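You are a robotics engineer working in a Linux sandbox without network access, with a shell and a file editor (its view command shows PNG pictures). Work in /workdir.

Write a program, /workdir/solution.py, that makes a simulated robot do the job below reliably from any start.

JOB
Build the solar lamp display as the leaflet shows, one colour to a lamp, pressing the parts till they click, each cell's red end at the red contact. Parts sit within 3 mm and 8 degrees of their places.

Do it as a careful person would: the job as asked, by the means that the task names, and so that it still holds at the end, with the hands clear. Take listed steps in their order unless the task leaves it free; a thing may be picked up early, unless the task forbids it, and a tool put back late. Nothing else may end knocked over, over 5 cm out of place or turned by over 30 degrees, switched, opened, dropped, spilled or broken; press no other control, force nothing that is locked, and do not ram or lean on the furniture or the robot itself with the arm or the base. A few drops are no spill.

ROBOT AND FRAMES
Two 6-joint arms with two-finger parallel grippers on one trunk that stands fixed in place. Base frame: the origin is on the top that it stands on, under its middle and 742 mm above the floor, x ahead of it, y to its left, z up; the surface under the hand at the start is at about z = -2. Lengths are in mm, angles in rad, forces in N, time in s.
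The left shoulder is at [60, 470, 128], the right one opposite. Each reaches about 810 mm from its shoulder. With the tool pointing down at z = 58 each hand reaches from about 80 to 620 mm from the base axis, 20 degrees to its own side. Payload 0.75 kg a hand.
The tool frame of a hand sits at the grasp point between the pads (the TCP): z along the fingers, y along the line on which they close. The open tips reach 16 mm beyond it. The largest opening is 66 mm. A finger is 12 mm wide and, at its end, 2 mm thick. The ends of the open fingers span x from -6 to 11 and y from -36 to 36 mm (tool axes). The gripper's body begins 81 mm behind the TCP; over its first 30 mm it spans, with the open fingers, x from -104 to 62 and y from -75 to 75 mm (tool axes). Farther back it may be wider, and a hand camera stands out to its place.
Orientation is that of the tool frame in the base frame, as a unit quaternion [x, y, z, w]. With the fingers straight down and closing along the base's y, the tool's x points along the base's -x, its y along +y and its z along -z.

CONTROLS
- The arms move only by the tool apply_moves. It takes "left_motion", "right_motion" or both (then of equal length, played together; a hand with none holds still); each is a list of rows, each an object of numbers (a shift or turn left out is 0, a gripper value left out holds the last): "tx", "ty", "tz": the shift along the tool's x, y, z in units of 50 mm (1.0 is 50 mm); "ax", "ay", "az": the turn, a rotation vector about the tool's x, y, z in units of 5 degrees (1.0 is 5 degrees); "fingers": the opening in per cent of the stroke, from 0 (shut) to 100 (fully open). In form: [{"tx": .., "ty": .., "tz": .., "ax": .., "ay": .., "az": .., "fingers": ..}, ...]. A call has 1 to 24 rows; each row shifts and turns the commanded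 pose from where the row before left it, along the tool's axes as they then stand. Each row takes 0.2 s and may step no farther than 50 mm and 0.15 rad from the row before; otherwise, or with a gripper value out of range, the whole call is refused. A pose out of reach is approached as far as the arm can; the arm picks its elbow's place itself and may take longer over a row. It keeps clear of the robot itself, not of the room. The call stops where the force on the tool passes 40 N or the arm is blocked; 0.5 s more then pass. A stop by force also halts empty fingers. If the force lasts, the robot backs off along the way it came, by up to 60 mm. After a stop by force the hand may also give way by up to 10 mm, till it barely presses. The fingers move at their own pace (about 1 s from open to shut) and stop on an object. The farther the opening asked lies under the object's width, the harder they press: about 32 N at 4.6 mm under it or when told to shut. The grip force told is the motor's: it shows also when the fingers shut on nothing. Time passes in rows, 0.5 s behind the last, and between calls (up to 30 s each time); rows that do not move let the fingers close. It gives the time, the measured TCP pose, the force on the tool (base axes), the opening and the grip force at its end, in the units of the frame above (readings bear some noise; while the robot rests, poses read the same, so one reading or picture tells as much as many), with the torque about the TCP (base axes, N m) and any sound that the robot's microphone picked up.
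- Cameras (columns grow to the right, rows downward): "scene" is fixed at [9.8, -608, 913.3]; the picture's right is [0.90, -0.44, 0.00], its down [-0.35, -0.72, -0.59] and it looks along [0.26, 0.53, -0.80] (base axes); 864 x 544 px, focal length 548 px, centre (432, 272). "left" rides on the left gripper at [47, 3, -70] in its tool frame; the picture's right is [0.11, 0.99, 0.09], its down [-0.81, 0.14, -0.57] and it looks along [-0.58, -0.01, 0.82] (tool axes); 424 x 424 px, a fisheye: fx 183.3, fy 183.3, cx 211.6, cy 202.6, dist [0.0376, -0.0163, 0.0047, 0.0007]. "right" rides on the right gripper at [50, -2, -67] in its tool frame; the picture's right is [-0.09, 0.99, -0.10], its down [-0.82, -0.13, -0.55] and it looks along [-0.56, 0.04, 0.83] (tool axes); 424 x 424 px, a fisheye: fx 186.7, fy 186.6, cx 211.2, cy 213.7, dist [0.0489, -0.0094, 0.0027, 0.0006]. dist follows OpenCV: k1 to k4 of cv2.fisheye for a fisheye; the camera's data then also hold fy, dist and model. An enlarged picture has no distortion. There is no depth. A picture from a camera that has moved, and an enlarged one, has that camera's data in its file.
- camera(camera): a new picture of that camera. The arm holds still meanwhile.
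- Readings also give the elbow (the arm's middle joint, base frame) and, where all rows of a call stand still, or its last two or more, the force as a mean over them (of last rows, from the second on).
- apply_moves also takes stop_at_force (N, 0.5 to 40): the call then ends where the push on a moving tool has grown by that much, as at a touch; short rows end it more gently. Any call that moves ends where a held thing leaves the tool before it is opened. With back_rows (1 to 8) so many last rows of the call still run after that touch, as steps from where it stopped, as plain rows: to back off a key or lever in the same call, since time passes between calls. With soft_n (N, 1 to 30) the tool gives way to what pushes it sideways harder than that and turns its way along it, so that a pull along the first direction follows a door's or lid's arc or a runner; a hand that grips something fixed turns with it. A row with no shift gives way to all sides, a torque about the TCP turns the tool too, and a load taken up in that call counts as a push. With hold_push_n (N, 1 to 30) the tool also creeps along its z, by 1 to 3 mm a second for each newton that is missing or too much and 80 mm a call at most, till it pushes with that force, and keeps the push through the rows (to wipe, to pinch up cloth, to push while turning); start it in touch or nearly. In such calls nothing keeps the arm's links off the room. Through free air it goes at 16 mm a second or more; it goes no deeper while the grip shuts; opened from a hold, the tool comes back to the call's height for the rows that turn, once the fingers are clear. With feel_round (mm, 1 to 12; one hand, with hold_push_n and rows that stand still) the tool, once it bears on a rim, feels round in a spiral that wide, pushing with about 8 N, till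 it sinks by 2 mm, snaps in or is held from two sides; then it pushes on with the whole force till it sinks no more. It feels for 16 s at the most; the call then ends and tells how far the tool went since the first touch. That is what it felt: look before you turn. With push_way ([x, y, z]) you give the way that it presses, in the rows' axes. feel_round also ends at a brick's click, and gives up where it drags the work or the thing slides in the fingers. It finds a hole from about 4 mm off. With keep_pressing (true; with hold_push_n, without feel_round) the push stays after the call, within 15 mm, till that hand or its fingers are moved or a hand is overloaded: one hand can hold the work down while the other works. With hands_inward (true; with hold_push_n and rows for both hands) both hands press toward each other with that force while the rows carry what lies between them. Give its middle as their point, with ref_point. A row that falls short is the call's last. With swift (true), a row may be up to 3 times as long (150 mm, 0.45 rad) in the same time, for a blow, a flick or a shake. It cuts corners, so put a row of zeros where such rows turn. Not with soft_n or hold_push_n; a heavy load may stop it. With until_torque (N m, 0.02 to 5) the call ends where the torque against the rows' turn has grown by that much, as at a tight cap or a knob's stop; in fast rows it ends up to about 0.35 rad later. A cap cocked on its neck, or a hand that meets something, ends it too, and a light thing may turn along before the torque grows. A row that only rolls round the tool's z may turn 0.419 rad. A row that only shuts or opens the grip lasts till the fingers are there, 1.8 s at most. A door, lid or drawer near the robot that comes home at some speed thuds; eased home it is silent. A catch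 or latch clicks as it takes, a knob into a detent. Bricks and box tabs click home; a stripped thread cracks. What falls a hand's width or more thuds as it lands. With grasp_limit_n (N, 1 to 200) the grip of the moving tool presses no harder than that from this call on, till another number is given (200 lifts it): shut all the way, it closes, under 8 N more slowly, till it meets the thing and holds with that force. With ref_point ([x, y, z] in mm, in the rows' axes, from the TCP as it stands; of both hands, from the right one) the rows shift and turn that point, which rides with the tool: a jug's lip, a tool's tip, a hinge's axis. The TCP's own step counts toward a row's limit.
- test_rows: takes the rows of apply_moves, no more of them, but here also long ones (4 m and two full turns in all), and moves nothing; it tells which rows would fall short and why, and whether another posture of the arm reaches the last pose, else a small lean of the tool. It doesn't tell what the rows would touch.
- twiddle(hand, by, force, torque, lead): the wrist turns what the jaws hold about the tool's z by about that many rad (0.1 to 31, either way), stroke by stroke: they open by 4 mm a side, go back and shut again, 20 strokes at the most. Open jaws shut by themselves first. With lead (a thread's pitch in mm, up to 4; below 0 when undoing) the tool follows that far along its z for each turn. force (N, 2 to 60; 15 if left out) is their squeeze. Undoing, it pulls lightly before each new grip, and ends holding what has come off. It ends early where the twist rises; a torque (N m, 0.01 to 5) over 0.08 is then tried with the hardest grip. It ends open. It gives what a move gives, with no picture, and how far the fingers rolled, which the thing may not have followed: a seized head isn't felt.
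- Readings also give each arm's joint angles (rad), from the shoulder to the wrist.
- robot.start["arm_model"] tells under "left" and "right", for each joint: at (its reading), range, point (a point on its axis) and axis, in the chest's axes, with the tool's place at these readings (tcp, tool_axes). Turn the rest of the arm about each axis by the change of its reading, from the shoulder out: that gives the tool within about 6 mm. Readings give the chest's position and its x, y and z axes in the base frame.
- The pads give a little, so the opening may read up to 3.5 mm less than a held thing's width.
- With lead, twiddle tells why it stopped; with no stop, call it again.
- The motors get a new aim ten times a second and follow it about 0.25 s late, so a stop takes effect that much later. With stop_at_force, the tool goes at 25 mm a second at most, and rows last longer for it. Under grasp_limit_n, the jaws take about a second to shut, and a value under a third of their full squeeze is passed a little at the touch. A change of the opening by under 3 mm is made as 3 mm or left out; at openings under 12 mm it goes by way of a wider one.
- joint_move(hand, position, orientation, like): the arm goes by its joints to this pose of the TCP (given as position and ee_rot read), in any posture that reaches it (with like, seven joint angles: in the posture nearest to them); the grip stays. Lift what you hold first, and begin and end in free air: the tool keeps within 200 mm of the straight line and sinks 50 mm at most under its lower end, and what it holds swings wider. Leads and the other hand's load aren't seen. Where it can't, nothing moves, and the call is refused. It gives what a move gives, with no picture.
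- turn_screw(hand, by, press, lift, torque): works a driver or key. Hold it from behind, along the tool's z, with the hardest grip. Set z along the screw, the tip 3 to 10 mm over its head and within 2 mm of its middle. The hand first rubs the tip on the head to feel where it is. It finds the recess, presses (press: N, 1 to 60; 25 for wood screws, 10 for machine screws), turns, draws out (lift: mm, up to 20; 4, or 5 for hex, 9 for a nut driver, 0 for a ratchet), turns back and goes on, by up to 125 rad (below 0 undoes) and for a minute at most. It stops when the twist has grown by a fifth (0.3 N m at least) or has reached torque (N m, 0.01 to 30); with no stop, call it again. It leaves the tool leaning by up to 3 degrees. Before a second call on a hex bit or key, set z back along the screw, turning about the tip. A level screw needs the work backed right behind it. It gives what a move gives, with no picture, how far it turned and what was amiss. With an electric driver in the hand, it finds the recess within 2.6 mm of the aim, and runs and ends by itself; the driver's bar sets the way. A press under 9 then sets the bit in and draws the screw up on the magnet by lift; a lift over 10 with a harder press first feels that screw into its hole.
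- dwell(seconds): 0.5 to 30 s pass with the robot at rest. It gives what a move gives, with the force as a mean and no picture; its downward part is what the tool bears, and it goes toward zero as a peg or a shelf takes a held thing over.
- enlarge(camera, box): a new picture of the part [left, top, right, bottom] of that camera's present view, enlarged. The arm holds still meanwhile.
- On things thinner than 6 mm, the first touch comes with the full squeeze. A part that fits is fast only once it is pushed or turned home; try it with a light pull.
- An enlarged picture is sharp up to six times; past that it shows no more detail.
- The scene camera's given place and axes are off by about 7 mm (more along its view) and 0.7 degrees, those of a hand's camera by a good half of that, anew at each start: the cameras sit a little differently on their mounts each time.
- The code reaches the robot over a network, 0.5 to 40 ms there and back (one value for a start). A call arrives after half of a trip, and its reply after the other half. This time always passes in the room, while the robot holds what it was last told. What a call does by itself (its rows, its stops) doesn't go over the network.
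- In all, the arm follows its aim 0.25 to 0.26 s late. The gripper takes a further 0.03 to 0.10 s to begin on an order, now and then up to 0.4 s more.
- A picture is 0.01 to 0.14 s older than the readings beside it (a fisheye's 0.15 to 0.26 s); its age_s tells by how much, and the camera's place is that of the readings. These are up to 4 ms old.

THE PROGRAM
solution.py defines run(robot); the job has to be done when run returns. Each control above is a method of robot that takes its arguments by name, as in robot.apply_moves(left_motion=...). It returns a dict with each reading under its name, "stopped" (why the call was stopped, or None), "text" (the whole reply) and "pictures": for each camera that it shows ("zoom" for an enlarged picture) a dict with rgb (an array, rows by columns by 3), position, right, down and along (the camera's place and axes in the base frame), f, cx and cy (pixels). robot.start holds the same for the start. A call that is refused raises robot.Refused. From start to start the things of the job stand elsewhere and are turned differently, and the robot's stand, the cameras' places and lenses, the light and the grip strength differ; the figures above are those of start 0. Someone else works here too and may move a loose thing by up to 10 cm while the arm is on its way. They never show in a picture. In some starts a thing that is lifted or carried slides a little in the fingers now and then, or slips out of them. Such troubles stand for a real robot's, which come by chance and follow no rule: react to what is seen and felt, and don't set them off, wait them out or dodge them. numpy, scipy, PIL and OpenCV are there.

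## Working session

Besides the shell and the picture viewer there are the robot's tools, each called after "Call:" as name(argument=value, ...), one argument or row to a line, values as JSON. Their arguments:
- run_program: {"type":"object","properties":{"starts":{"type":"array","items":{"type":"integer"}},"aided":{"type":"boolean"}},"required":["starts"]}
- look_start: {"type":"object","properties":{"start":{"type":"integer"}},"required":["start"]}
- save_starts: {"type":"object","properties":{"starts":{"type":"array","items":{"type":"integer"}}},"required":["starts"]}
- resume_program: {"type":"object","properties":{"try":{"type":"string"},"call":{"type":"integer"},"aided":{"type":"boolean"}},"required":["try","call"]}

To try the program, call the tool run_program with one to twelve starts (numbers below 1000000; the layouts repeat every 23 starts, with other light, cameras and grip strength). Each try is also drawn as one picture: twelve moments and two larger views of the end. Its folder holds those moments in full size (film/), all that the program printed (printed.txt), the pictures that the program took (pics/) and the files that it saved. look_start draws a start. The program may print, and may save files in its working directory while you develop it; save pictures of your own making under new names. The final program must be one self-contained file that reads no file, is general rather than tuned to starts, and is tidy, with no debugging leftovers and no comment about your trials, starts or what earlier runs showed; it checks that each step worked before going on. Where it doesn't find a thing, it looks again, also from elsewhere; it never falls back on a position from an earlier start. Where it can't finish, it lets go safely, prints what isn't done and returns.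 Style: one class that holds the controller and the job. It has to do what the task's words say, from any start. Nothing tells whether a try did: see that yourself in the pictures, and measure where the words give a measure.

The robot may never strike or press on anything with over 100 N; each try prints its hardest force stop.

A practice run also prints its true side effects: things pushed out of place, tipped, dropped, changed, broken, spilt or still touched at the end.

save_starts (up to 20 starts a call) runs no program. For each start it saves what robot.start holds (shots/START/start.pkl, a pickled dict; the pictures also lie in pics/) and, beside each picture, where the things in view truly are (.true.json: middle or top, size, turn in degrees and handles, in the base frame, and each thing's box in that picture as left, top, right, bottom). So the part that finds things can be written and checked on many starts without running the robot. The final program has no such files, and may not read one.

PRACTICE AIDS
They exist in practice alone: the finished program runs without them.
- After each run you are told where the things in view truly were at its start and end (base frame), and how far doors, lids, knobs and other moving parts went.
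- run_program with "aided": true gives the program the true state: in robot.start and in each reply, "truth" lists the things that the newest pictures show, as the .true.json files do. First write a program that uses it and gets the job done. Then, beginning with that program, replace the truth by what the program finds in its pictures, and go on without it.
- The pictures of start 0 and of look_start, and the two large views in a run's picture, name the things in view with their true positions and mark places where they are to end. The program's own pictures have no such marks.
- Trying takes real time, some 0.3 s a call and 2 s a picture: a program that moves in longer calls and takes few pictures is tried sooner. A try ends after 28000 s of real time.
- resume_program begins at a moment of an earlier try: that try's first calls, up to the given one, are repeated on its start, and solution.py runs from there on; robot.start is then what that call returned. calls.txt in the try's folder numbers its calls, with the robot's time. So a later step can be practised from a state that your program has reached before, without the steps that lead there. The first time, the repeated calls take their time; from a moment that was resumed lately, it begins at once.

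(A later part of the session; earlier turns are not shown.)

Call:
run_program(
  starts=[41,42,43,44,45,58,61,62,69,76],
  aided=true,
)

```text
start 41: the program ran to its end; ended at 1474 s after 1042 calls; force stops 0; side effects: none; picture: runs/053_start41/film.png
truly, at the start (base frame, mm): lamp display stand middle [204.0, -55.0, 22.0], turned -89.0 degrees; price sign middle [390.0, 237.0, 46.0], turned 4.0 degrees; black lamp spike middle [529.0, 308.0, 2.0], turned -172.0 degrees; black lamp tube middle [410.0, 317.0, 52.0], turned 108.0 degrees; black lamp lens middle [454.0, -82.0, 22.0], turned 74.0 degrees; black lamp head middle [351.0, -384.0, 7.0], turned -164.0 degrees; rechargeable cell middle [342.0, 475.0, -1.0], turned 83.0 degrees; black lamp lid middle [490.0, -159.0, 4.0], turned 64.0 degrees; white lamp spike middle [514.0, 261.0, 2.0], turned 156.0 degrees; white lamp tube middle [369.0, 114.0, 3.0], turned -131.0 degrees; white lamp lens middle [484.0, -322.0, 22.0], turned -1.0 degrees; white lamp head middle [383.0, -121.0, 7.0], turned 80.0 degrees; rechargeable cell middle [207.0, 345.0, -1.0], turned 8.0 degrees; white lamp lid middle [180.0, -342.0, 4.0], turned 144.0 degrees; orange lamp spike middle [219.0, 456.0, 2.0], turned 112.0 degrees; orange lamp tube middle [581.0, 408.0, 3.0], turned 178.0 degrees
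truly, at the end (base frame, mm): lamp display stand middle [204.0, -55.0, 22.0], turned -89.0 degrees; price sign middle [206.0, -194.0, 67.0], turned -89.0 degrees; black lamp tube middle [202.0, 73.0, 110.0], turned 66.0 degrees; black lamp lens middle [202.0, 73.0, 177.0], turned 86.0 degrees; black lamp head middle [202.0, 73.0, 214.0], turned -89.0 degrees; rechargeable cell middle [205.0, -112.0, 187.0], turned -89.0 degrees; black lamp lid middle [202.0, 73.0, 225.0], turned 91.0 degrees; white lamp tube middle [204.0, -19.0, 100.0], turned 153.0 degrees; white lamp lens middle [204.0, -19.0, 158.0], turned 9.0 degrees; white lamp head middle [204.0, -19.0, 196.0], turned -89.0 degrees; rechargeable cell middle [202.0, 73.0, 224.0], turned -89.0 degrees; white lamp lid middle [204.0, -19.0, 206.0], turned -89.0 degrees; orange lamp spike middle [205.0, -112.0, 41.0], turned 56.0 degrees; orange lamp tube middle [205.0, -112.0, 91.0], turned -75.0 degrees; orange lamp lens middle [205.0, -112.0, 140.0], turned -160.0 degrees; orange lamp head middle [205.0, -112.0, 177.0], turned -89.0 degrees
Trying again: the orange tube is not where it was.
Trying again: the orange lens did not go into its seat.
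Trying again: the black head has slid in the fingers.
Trying again: the black lid has slid in the fingers.
The display is built.

start 42: the program ran to its end; ended at 1411 s after 973 calls; force stops 0; side effects: none; picture: runs/053_start42/film.png
truly, at the start (base frame, mm): lamp display stand middle [350.0, -61.0, 28.0], turned -86.0 degrees; price sign middle [393.0, 182.0, 51.0], turned 12.0 degrees; black lamp spike middle [480.0, 3.0, 9.0], turned 49.0 degrees; black lamp tube middle [410.0, 221.0, 56.0], turned -9.0 degrees; black lamp lens middle [351.0, -574.0, 28.0], turned -152.0 degrees; black lamp head middle [540.0, -285.0, 14.0], turned -121.0 degrees; rechargeable cell middle [103.0, 287.0, 6.0], turned -20.0 degrees; black lamp lid middle [230.0, -393.0, 11.0], turned -87.0 degrees; white lamp spike middle [310.0, 407.0, 9.0], turned -154.0 degrees; white lamp tube middle [143.0, 27.0, 10.0], turned -26.0 degrees; white lamp lens middle [346.0, -375.0, 28.0], turned 100.0 degrees; white lamp head middle [433.0, -467.0, 14.0], turned 168.0 degrees; rechargeable cell middle [60.0, 249.0, 6.0], turned 58.0 degrees; white lamp lid middle [517.0, -102.0, 11.0], turned -37.0 degrees; orange lamp spike middle [521.0, 158.0, 9.0], turned -40.0 degrees; orange lamp tube middle [137.0, 122.0, 10.0], turned 145.0 degrees
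truly, at the end (base frame, mm): lamp display stand middle [350.0, -61.0, 28.0], turned -86.0 degrees; price sign middle [359.0, -194.0, 71.0], turned -86.0 degrees; black lamp tube middle [341.0, 62.0, 112.0], turned -26.0 degrees; black lamp lens middle [341.0, 62.0, 176.0], turned 47.0 degrees; black lamp head middle [341.0, 62.0, 212.0], turned -86.0 degrees; rechargeable cell middle [353.0, -115.0, 186.0], turned -86.0 degrees; black lamp lid middle [341.0, 62.0, 222.0], turned 94.0 degrees; white lamp tube middle [347.0, -27.0, 103.0], turned 169.0 degrees; white lamp lens middle [347.0, -27.0, 158.0], turned 48.0 degrees; white lamp head middle [347.0, -27.0, 194.0], turned -85.0 degrees; rechargeable cell middle [347.0, -27.0, 203.0], turned -86.0 degrees; white lamp lid middle [347.0, -27.0, 204.0], turned -86.0 degrees; orange lamp spike middle [353.0, -115.0, 47.0], turned 143.0 degrees; orange lamp tube middle [353.0, -115.0, 94.0], turned 150.0 degrees; orange lamp lens middle [353.0, -115.0, 141.0], turned 157.0 degrees; orange lamp head middle [353.0, -115.0, 176.0], turned -86.0 degrees
The display is built.

start 43: the program ran to its end; ended at 1587 s after 1070 calls; force stops 0; side effects: none; picture: runs/053_start43/film.png
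truly, at the start (base frame, mm): lamp display stand middle [265.0, 115.0, 25.0], turned -95.0 degrees; price sign middle [482.0, 353.0, 50.0], turned 9.0 degrees; black lamp spike middle [560.0, 510.0, 6.0], turned 136.0 degrees; black lamp tube middle [491.0, 421.0, 56.0], turned 44.0 degrees; black lamp lens middle [186.0, -305.0, 25.0], turned 46.0 degrees; black lamp head middle [431.0, 32.0, 9.0], turned 156.0 degrees; rechargeable cell middle [471.0, 559.0, 10.0], turned -131.0 degrees; black lamp lid middle [370.0, -456.0, 6.0], turned 13.0 degrees; white lamp spike middle [450.0, 605.0, 4.0], turned 18.0 degrees; white lamp tube middle [322.0, 648.0, 6.0], turned 8.0 degrees; white lamp lens middle [65.0, -97.0, 25.0], turned 47.0 degrees; white lamp head middle [407.0, -112.0, 9.0], turned 35.0 degrees; rechargeable cell middle [332.0, 446.0, 1.0], turned 173.0 degrees; white lamp lid middle [268.0, -295.0, 6.0], turned -77.0 degrees; orange lamp spike middle [237.0, 538.0, 4.0], turned 58.0 degrees; orange lamp tube middle [214.0, 371.0, 6.0], turned 63.0 degrees
truly, at the end (base frame, mm): lamp display stand middle [265.0, 115.0, 25.0], turned -95.0 degrees; price sign middle [252.0, -29.0, 72.0], turned -95.0 degrees; black lamp tube middle [277.0, 249.0, 116.0], turned 8.0 degrees; black lamp lens middle [277.0, 249.0, 186.0], turned 81.0 degrees; black lamp head middle [277.0, 249.0, 225.0], turned -95.0 degrees; black lamp lid middle [277.0, 249.0, 236.0], turned -95.0 degrees; white lamp tube middle [268.0, 153.0, 107.0], turned 41.0 degrees; white lamp lens middle [268.0, 153.0, 167.0], turned -36.0 degrees; white lamp head middle [268.0, 153.0, 206.0], turned -95.0 degrees; white lamp lid middle [268.0, 153.0, 217.0], turned 85.0 degrees; orange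 lamp spike middle [260.0, 57.0, 45.0], turned -168.0 degrees; orange lamp tube middle [260.0, 57.0, 97.0], turned 69.0 degrees; orange lamp lens middle [260.0, 57.0, 147.0], turned -115.0 degrees; orange lamp head middle [260.0, 57.0, 187.0], turned -95.0 degrees; orange lamp lid middle [260.0, 57.0, 198.0], turned 85.0 degrees; lamp parts rack middle [445.0, 448.0, 26.0], turned -81.0 degrees
Trying again: the black head lies a little differently.
The display is built.

start 44: the program ran to its end; ended at 1424 s after 1011 calls; force stops 0; side effects: none; picture: runs/053_start44/film.png
truly, at the start (base frame, mm): lamp display stand middle [322.0, 6.0, 27.0], turned -6.0 degrees; price sign middle [348.0, 200.0, 49.0], turned -10.0 degrees; black lamp spike middle [414.0, 133.0, 9.0], turned 57.0 degrees; black lamp tube middle [407.0, 231.0, 54.0], turned 28.0 degrees; black lamp lens middle [42.0, -222.0, 27.0], turned 160.0 degrees; black lamp head middle [538.0, -560.0, 13.0], turned -60.0 degrees; rechargeable cell middle [213.0, 315.0, 6.0], turned -175.0 degrees; black lamp lid middle [543.0, -346.0, 11.0], turned -174.0 degrees; white lamp spike middle [550.0, 302.0, 9.0], turned -26.0 degrees; white lamp tube middle [582.0, 263.0, 10.0], turned 8.0 degrees; white lamp lens middle [408.0, -282.0, 27.0], turned -28.0 degrees; white lamp head middle [284.0, -148.0, 13.0], turned 81.0 degrees; rechargeable cell middle [303.0, 317.0, 14.0], turned -103.0 degrees; white lamp lid middle [293.0, -299.0, 11.0], turned -145.0 degrees; orange lamp spike middle [424.0, 440.0, 9.0], turned 76.0 degrees; orange lamp tube middle [287.0, 465.0, 10.0], turned -150.0 degrees
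truly, at the end (base frame, mm): lamp display stand middle [322.0, 6.0, 27.0], turned -6.0 degrees; price sign middle [448.0, -7.0, 68.0], turned -6.0 degrees; black lamp tube middle [207.0, 19.0, 107.0], turned 53.0 degrees; black lamp lens middle [207.0, 19.0, 167.0], turned 161.0 degrees; black lamp head middle [207.0, 19.0, 201.0], turned -6.0 degrees; rechargeable cell middle [290.0, 10.0, 193.0], turned -6.0 degrees; black lamp lid middle [207.0, 19.0, 211.0], turned 174.0 degrees; white lamp tube middle [290.0, 10.0, 98.0], turned -24.0 degrees; white lamp lens middle [290.0, 10.0, 151.0], turned 36.0 degrees; white lamp head middle [290.0, 10.0, 185.0], turned -6.0 degrees; rechargeable cell middle [373.0, 1.0, 177.0], turned -8.0 degrees; white lamp lid middle [290.0, 10.0, 194.0], turned -6.0 degrees; orange lamp spike middle [373.0, 1.0, 45.0], turned 78.0 degrees; orange lamp tube middle [373.0, 1.0, 90.0], turned 49.0 degrees; orange lamp lens middle [373.0, 1.0, 134.0], turned -69.0 degrees; orange lamp head middle [373.0, 1.0, 168.0], turned -7.0 degrees
Trying again: the orange lens did not go into its seat.
The display is built.

start 45: the program ran to its end; ended at 1442 s after 1013 calls; force stops 0; side effects: none; picture: runs/053_start45/film.png
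truly, at the start (base frame, mm): lamp display stand middle [321.0, -43.0, 23.0], turned -96.0 degrees; price sign middle [482.0, 209.0, 47.0], turned -3.0 degrees; black lamp spike middle [343.0, 349.0, 4.0], turned 160.0 degrees; black lamp tube middle [545.0, 255.0, 52.0], turned -131.0 degrees; black lamp lens middle [411.0, -423.0, 23.0], turned -8.0 degrees; black lamp head middle [417.0, -199.0, 8.0], turned 153.0 degrees; rechargeable cell middle [247.0, 443.0, 1.0], turned 102.0 degrees; black lamp lid middle [513.0, -125.0, 5.0], turned -150.0 degrees; white lamp spike middle [406.0, -24.0, 4.0], turned 123.0 degrees; white lamp tube middle [158.0, 150.0, 5.0], turned -173.0 degrees; white lamp lens middle [505.0, -581.0, 23.0], turned -47.0 degrees; white lamp head middle [381.0, -325.0, 8.0], turned 19.0 degrees; rechargeable cell middle [92.0, 286.0, 1.0], turned 82.0 degrees; white lamp lid middle [400.0, -547.0, 5.0], turned 117.0 degrees; orange lamp spike middle [528.0, 107.0, 4.0], turned -44.0 degrees; orange lamp tube middle [510.0, 14.0, 5.0], turned 177.0 degrees
truly, at the end (base frame, mm): lamp display stand middle [321.0, -43.0, 23.0], turned -96.0 degrees; price sign middle [308.0, -178.0, 68.0], turned -96.0 degrees; black lamp spike middle [334.0, 83.0, 42.0], turned 41.0 degrees; black lamp tube middle [334.0, 83.0, 109.0], turned -174.0 degrees; black lamp lens middle [334.0, 83.0, 175.0], turned -75.0 degrees; black lamp head middle [334.0, 83.0, 212.0], turned -95.0 degrees; rechargeable cell middle [316.0, -98.0, 185.0], turned -96.0 degrees; black lamp lid middle [334.0, 83.0, 223.0], turned -96.0 degrees; white lamp tube middle [325.0, -8.0, 100.0], turned 36.0 degrees; white lamp lens middle [325.0, -8.0, 157.0], turned 35.0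 degrees; white lamp head middle [325.0, -8.0, 194.0], turned -95.0 degrees; rechargeable cell middle [334.0, 83.0, 222.0], turned -96.0 degrees; white lamp lid middle [325.0, -8.0, 204.0], turned 85.0 degrees; orange lamp spike middle [316.0, -98.0, 42.0], turned 163.0 degrees; orange lamp tube middle [316.0, -98.0, 91.0], turned -172.0 degrees; orange lamp lens middle [316.0, -98.0, 139.0], turned 88.0 degrees
Trying again: the black cell is not where it was.
Trying again: the fingers did not get round the price sign.
The display is built.

start 58: the program ran to its end; ended at 1567 s after 1079 calls; force stops 0; side effects: none; picture: runs/053_start58/film.png
truly, at the start (base frame, mm): lamp display stand middle [251.0, -114.0, 28.0], turned -85.0 degrees; price sign middle [418.0, 169.0, 51.0], turned -1.0 degrees; black lamp spike middle [325.0, 204.0, 16.0], turned -49.0 degrees; black lamp tube middle [439.0, 235.0, 56.0], turned -175.0 degrees; black lamp lens middle [497.0, -362.0, 28.0], turned 90.0 degrees; black lamp head middle [296.0, -525.0, 13.0], turned -93.0 degrees; rechargeable cell middle [92.0, 320.0, 6.0], turned -166.0 degrees; black lamp lid middle [501.0, -522.0, 10.0], turned 10.0 degrees; white lamp spike middle [538.0, 87.0, 9.0], turned 25.0 degrees; white lamp tube middle [326.0, 164.0, 18.0], turned -32.0 degrees; white lamp lens middle [421.0, -362.0, 28.0], turned -140.0 degrees; white lamp head middle [391.0, -477.0, 13.0], turned -153.0 degrees; rechargeable cell middle [99.0, 194.0, 6.0], turned 103.0 degrees; white lamp lid middle [497.0, -116.0, 10.0], turned 38.0 degrees; orange lamp spike middle [476.0, 151.0, 15.0], turned -91.0 degrees; orange lamp tube middle [456.0, 60.0, 10.0], turned 124.0 degrees
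truly, at the end (base frame, mm): lamp display stand middle [251.0, -114.0, 28.0], turned -85.0 degrees; price sign middle [262.0, -247.0, 71.0], turned -86.0 degrees; black lamp tube middle [241.0, 8.0, 112.0], turned 164.0 degrees; black lamp lens middle [241.0, 8.0, 176.0], turned 168.0 degrees; black lamp head middle [241.0, 8.0, 212.0], turned -86.0 degrees; rechargeable cell middle [255.0, -168.0, 186.0], turned -86.0 degrees; black lamp lid middle [241.0, 8.0, 222.0], turned -85.0 degrees; white lamp tube middle [248.0, -80.0, 103.0], turned 170.0 degrees; white lamp lens middle [248.0, -80.0, 158.0], turned -101.0 degrees; white lamp head middle [248.0, -80.0, 194.0], turned -86.0 degrees; rechargeable cell middle [241.0, 8.0, 221.0], turned -85.0 degrees; white lamp lid middle [248.0, -80.0, 204.0], turned 95.0 degrees; orange lamp spike middle [255.0, -168.0, 47.0], turned 151.0 degrees; orange lamp tube middle [255.0, -168.0, 94.0], turned -159.0 degrees; orange lamp lens middle [255.0, -168.0, 140.0], turned 66.0 degrees; orange lamp head middle [255.0, -168.0, 176.0], turned -86.0 degrees
Trying again: the fingers did not get round the orange tube.
Trying again: the fingers did not get round the orange tube.
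Trying again: the orange head is not where it was.
The display is built.

start 61: the program ran to its end; ended at 1436 s after 982 calls; force stops 0; side effects: none; picture: runs/053_start61/film.png
truly, at the start (base frame, mm): lamp display stand middle [306.0, 144.0, 25.0], turned -84.0 degrees; price sign middle [347.0, 380.0, 50.0], turned 3.0 degrees; black lamp spike middle [195.0, 534.0, 5.0], turned -133.0 degrees; black lamp tube middle [384.0, 439.0, 55.0], turned -51.0 degrees; black lamp lens middle [375.0, -222.0, 25.0], turned 77.0 degrees; black lamp head middle [345.0, -107.0, 10.0], turned -94.0 degrees; black lamp lid middle [190.0, -121.0, 7.0], turned -22.0 degrees; white lamp spike middle [162.0, 168.0, 5.0], turned -130.0 degrees; white lamp tube middle [39.0, 325.0, 7.0], turned 167.0 degrees; white lamp lens middle [450.0, 4.0, 25.0], turned 157.0 degrees; white lamp head middle [568.0, -245.0, 10.0], turned 110.0 degrees; rechargeable cell middle [187.0, 375.0, 2.0], turned 149.0 degrees; white lamp lid middle [162.0, 25.0, 7.0], turned 105.0 degrees; orange lamp spike middle [419.0, 612.0, 5.0], turned 69.0 degrees; orange lamp tube middle [421.0, 227.0, 7.0], turned -2.0 degrees; orange lamp lens middle [435.0, -130.0, 25.0], turned 60.0 degrees
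truly, at the end (base frame, mm): lamp display stand middle [306.0, 144.0, 25.0], turned -84.0 degrees; price sign middle [319.0, 6.0, 70.0], turned 96.0 degrees; black lamp tube middle [292.0, 271.0, 113.0], turned -84.0 degrees; black lamp lens middle [292.0, 271.0, 179.0], turned 90.0 degrees; black lamp head middle [292.0, 271.0, 217.0], turned -84.0 degrees; black lamp lid middle [292.0, 271.0, 227.0], turned 96.0 degrees; white lamp spike middle [302.0, 179.0, 45.0], turned -142.0 degrees; white lamp tube middle [302.0, 179.0, 103.0], turned -127.0 degrees; white lamp lens middle [302.0, 179.0, 161.0], turned 165.0 degrees; white lamp head middle [302.0, 179.0, 198.0], turned -84.0 degrees; white lamp lid middle [302.0, 179.0, 209.0], turned 96.0 degrees; orange lamp spike middle [311.0, 88.0, 45.0], turned -16.0 degrees; orange lamp tube middle [311.0, 88.0, 94.0], turned -142.0 degrees; orange lamp lens middle [311.0, 88.0, 142.0], turned 7.0 degrees; orange lamp head middle [311.0, 88.0, 180.0], turned -84.0 degrees; orange lamp lid middle [311.0, 88.0, 190.0], turned -84.0 degrees
The display is built.

start 62: the program ran to its end; ended at 1406 s after 989 calls; force stops 0; side effects: none; picture: runs/053_start62/film.png
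truly, at the start (base frame, mm): lamp display stand middle [305.0, -60.0, 23.0], turned -80.0 degrees; price sign middle [319.0, 210.0, 45.0], turned 3.0 degrees; black lamp spike middle [419.0, 102.0, 5.0], turned 124.0 degrees; black lamp tube middle [330.0, 259.0, 50.0], turned 135.0 degrees; black lamp lens middle [665.0, -387.0, 23.0], turned -161.0 degrees; black lamp head middle [428.0, -70.0, 9.0], turned 104.0 degrees; rechargeable cell middle [309.0, 450.0, 2.0], turned -116.0 degrees; black lamp lid middle [474.0, -394.0, 6.0], turned -143.0 degrees; white lamp spike middle [175.0, 248.0, 5.0], turned 117.0 degrees; white lamp tube middle [467.0, 428.0, 6.0], turned 85.0 degrees; white lamp lens middle [459.0, -265.0, 23.0], turned 115.0 degrees; white lamp head middle [443.0, -163.0, 9.0], turned -74.0 degrees; rechargeable cell middle [236.0, 345.0, 9.0], turned -91.0 degrees; white lamp lid middle [219.0, -342.0, 6.0], turned -47.0 degrees; orange lamp spike middle [395.0, 154.0, 4.0], turned -44.0 degrees; orange lamp tube middle [435.0, 7.0, 6.0], turned 106.0 degrees
truly, at the end (base frame, mm): lamp display stand middle [305.0, -60.0, 23.0], turned -80.0 degrees; price sign middle [326.0, -186.0, 64.0], turned 100.0 degrees; black lamp tube middle [285.0, 56.0, 104.0], turned 130.0 degrees; black lamp lens middle [285.0, 56.0, 166.0], turned -98.0 degrees; black lamp head middle [285.0, 56.0, 200.0], turned -80.0 degrees; black lamp lid middle [285.0, 56.0, 210.0], turned 100.0 degrees; white lamp tube middle [299.0, -28.0, 95.0], turned 176.0 degrees; white lamp lens middle [299.0, -28.0, 149.0], turned 100.0 degrees; white lamp head middle [299.0, -28.0, 183.0], turned -80.0 degrees; white lamp lid middle [299.0, -28.0, 193.0], turned 100.0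 degrees; orange lamp spike middle [314.0, -112.0, 41.0], turned 175.0 degrees; orange lamp tube middle [314.0, -112.0, 87.0], turned 160.0 degrees; orange lamp lens middle [314.0, -112.0, 131.0], turned -151.0 degrees; orange lamp head middle [314.0, -112.0, 166.0], turned -81.0 degrees; orange lamp lid middle [314.0, -112.0, 176.0], turned 100.0 degrees
Trying again: the price sign is not where it was.
The display is built.

start 69: the program ran to its end; ended at 1383 s after 961 calls; force stops 0; side effects: none; picture: runs/053_start69/film.png
truly, at the start (base frame, mm): lamp display stand middle [273.0, 41.0, 28.0], turned -91.0 degrees; price sign middle [303.0, 313.0, 53.0], turned -2.0 degrees; black lamp spike middle [391.0, 90.0, 9.0], turned -46.0 degrees; black lamp tube middle [328.0, 384.0, 59.0], turned -12.0 degrees; black lamp lens middle [530.0, -300.0, 28.0], turned 98.0 degrees; black lamp head middle [493.0, -377.0, 13.0], turned -159.0 degrees; rechargeable cell middle [204.0, 454.0, 14.0], turned 94.0 degrees; black lamp lid middle [285.0, -464.0, 10.0], turned 173.0 degrees; white lamp spike middle [411.0, 493.0, 10.0], turned -56.0 degrees; white lamp tube middle [452.0, 270.0, 10.0], turned 50.0 degrees; white lamp lens middle [381.0, 3.0, 28.0], turned -98.0 degrees; white lamp head middle [28.0, -330.0, 13.0], turned 35.0 degrees; rechargeable cell middle [233.0, 326.0, 14.0], turned -36.0 degrees; white lamp lid middle [380.0, -222.0, 10.0], turned -132.0 degrees; orange lamp spike middle [196.0, 355.0, 16.0], turned -83.0 degrees; orange lamp tube middle [369.0, 200.0, 10.0], turned -84.0 degrees
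truly, at the end (base frame, mm): lamp display stand middle [273.0, 41.0, 28.0], turned -91.0 degrees; price sign middle [272.0, -100.0, 74.0], turned 89.0 degrees; black lamp tube middle [274.0, 171.0, 117.0], turned -40.0 degrees; black lamp lens middle [274.0, 171.0, 185.0], turned 60.0 degrees; black lamp head middle [274.0, 171.0, 223.0], turned -90.0 degrees; rechargeable cell middle [274.0, 171.0, 233.0], turned -91.0 degrees; black lamp lid middle [274.0, 171.0, 233.0], turned 89.0 degrees; white lamp tube middle [273.0, 77.0, 108.0], turned 32.0 degrees; white lamp lens middle [273.0, 77.0, 166.0], turned -118.0 degrees; white lamp head middle [273.0, 77.0, 204.0], turned -91.0 degrees; rechargeable cell middle [273.0, 77.0, 214.0], turned -90.0 degrees; white lamp lid middle [273.0, 77.0, 215.0], turned 89.0 degrees; orange lamp spike middle [272.0, -16.0, 48.0], turned -118.0 degrees; orange lamp tube middle [272.0, -16.0, 98.0], turned 179.0 degrees; orange lamp lens middle [272.0, -16.0, 148.0], turned -178.0 degrees; orange lamp head middle [272.0, -16.0, 185.0], turned -91.0 degrees
The display is built.

start 76: the program ran to its end; ended at 1417 s after 1019 calls; force stops 0; side effects: none; picture: runs/053_start76/film.png
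truly, at the start (base frame, mm): lamp display stand middle [310.0, -24.0, 24.0], turned 1.0 degrees; price sign middle [319.0, 179.0, 48.0], turned 1.0 degrees; black lamp spike middle [305.0, 96.0, 5.0], turned -177.0 degrees; black lamp tube middle [364.0, 209.0, 53.0], turned 24.0 degrees; black lamp lens middle [479.0, -329.0, 24.0], turned 123.0 degrees; black lamp head middle [333.0, -542.0, 10.0], turned -149.0 degrees; rechargeable cell middle [236.0, 331.0, 10.0], turned -113.0 degrees; black lamp lid middle [187.0, -201.0, 7.0], turned 11.0 degrees; white lamp spike middle [408.0, 155.0, 5.0], turned 3.0 degrees; white lamp tube middle [110.0, 258.0, 6.0], turned 84.0 degrees; white lamp lens middle [382.0, -307.0, 24.0], turned 57.0 degrees; white lamp head middle [602.0, -321.0, 10.0], turned -157.0 degrees; rechargeable cell middle [168.0, 250.0, 2.0], turned -68.0 degrees; white lamp lid middle [370.0, -227.0, 7.0], turned 116.0 degrees; orange lamp spike middle [444.0, 294.0, 5.0], turned 155.0 degrees; orange lamp tube middle [489.0, 141.0, 6.0], turned 93.0 degrees
truly, at the end (base frame, mm): lamp display stand middle [310.0, -24.0, 24.0], turned 1.0 degrees; price sign middle [446.0, -22.0, 69.0], turned 0.0 degrees; black lamp spike middle [184.0, -25.0, 44.0], turned 68.0 degrees; black lamp tube middle [184.0, -25.0, 110.0], turned 63.0 degrees; black lamp lens middle [184.0, -25.0, 176.0], turned -165.0 degrees; black lamp head middle [184.0, -25.0, 213.0], turned 0.0 degrees; black lamp lid middle [184.0, -25.0, 223.0], turned -179.0 degrees; white lamp spike middle [275.0, -24.0, 44.0], turned 116.0 degrees; white lamp tube middle [275.0, -24.0, 101.0], turned 53.0 degrees; white lamp lens middle [275.0, -24.0, 158.0], turned 135.0 degrees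; white lamp head middle [275.0, -24.0, 195.0], turned 1.0 degrees; white lamp lid middle [275.0, -24.0, 205.0], turned 0.0 degrees; orange lamp spike middle [366.0, -23.0, 44.0], turned 49.0 degrees; orange lamp tube middle [366.0, -23.0, 92.0], turned 150.0 degrees; orange lamp lens middle [366.0, -23.0, 140.0], turned -57.0 degrees; orange lamp head middle [366.0, -23.0, 177.0], turned 2.0 degrees
The display is built.
```

```bash
cd /workdir && export OPENBLAS_NUM_THREADS=1 && python final.py && cp solution.py bak/final_054.py && rm -rf bak/src_054 && cp -r src bak/src_054 && wc solution.py && diff <(cat bak/final_052.py) solution.py | head -150
```

```text
unused: ['__init__'] twice: {'fitted'}
unused local room {'self'}
unused local lose {'self'}
2018 lines
  2017  12768 106238 solution.py
266c266
<                      solid_only(list(itertools.product((-17, 17), (-17, 17), (23, 23.3))), None))
---
>                      ring(26, 0 * Z, -Z), solid_only(list(itertools.product((-17, 17), (-17, 17), (23, 23.3))), None))
1612,1616c1612,1623
<         """Fits the part near its pose, a tube also end for end. Gives None if the view shows something else."""
<         found = self.match(part, [view], part.pose, spread)
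<         if part.kind == 'tube':
<             flip = turn_about(part.shape.solids[0].corners.mean(0), np.pi * X)
<             flipped = self.match(part, [view], found.pose @ flip, spread)
---
>         """Fits the part near its pose. Gives None if the view shows something else.
> 
>         A tube, and any part that seems to stand on its head, is also tried end for end.
>         """
>         def fitted(pose, any_spin):
>             first = self.match(part, [view], pose, spread)
>             return self.match(part, [view], respun(part, view, first, span=90).pose, spread) if any_spin else first
> 
>         found = fitted(part.pose, overturned(part, part.pose))
>         if part.kind == 'tube' or found.pose[2, 2] < -0.8:
>             middle = part.shape.solids[0].corners.mean(0) if part.kind == 'tube' else middle_of(part.shape)
>             flipped = fitted(found.pose @ turn_about(middle, np.pi * X), part.kind in DISCS)
1618,1619d1624
<         if overturned(part, found.pose):
<             found = self.match(part, [view], respun(part, view, found, span=90).pose, spread)
1912c1917
<         part.built = (part.snapped and length(miss) < (3.5 if part.kind == 'sign' else 8)
---
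>         part.built = (part.snapped and length(miss) < 8 and (part.kind != 'sign' or miss[2] < 3)
```

```bash
cd /workdir && ls
```

```text
__pycache__
a1.py
a2.py
a3.py
a4.py
a5.py
a6.py
bak
c1.py
cal.pkl
dev.py
e1.py
e2.py
e3.py
e4.py
e5.py
ed.py
f1.py
fake.py
final.py
geo.py
i1.py
i2.py
ko.py
lg.sh
lib0.py
mc.py
mk.sh
mont.py
near.py
pics
rect.py
res.py
runs
shots
show.py
sm.py
solution.py
src
st.py
start0
tail.py
tune.py
v
vw.py
x1.py
x10.py
x11.py
x2.py
x3.py
x4.py
x5.py
x6.py
x7.py
x8.py
x9.py
xs.py
```

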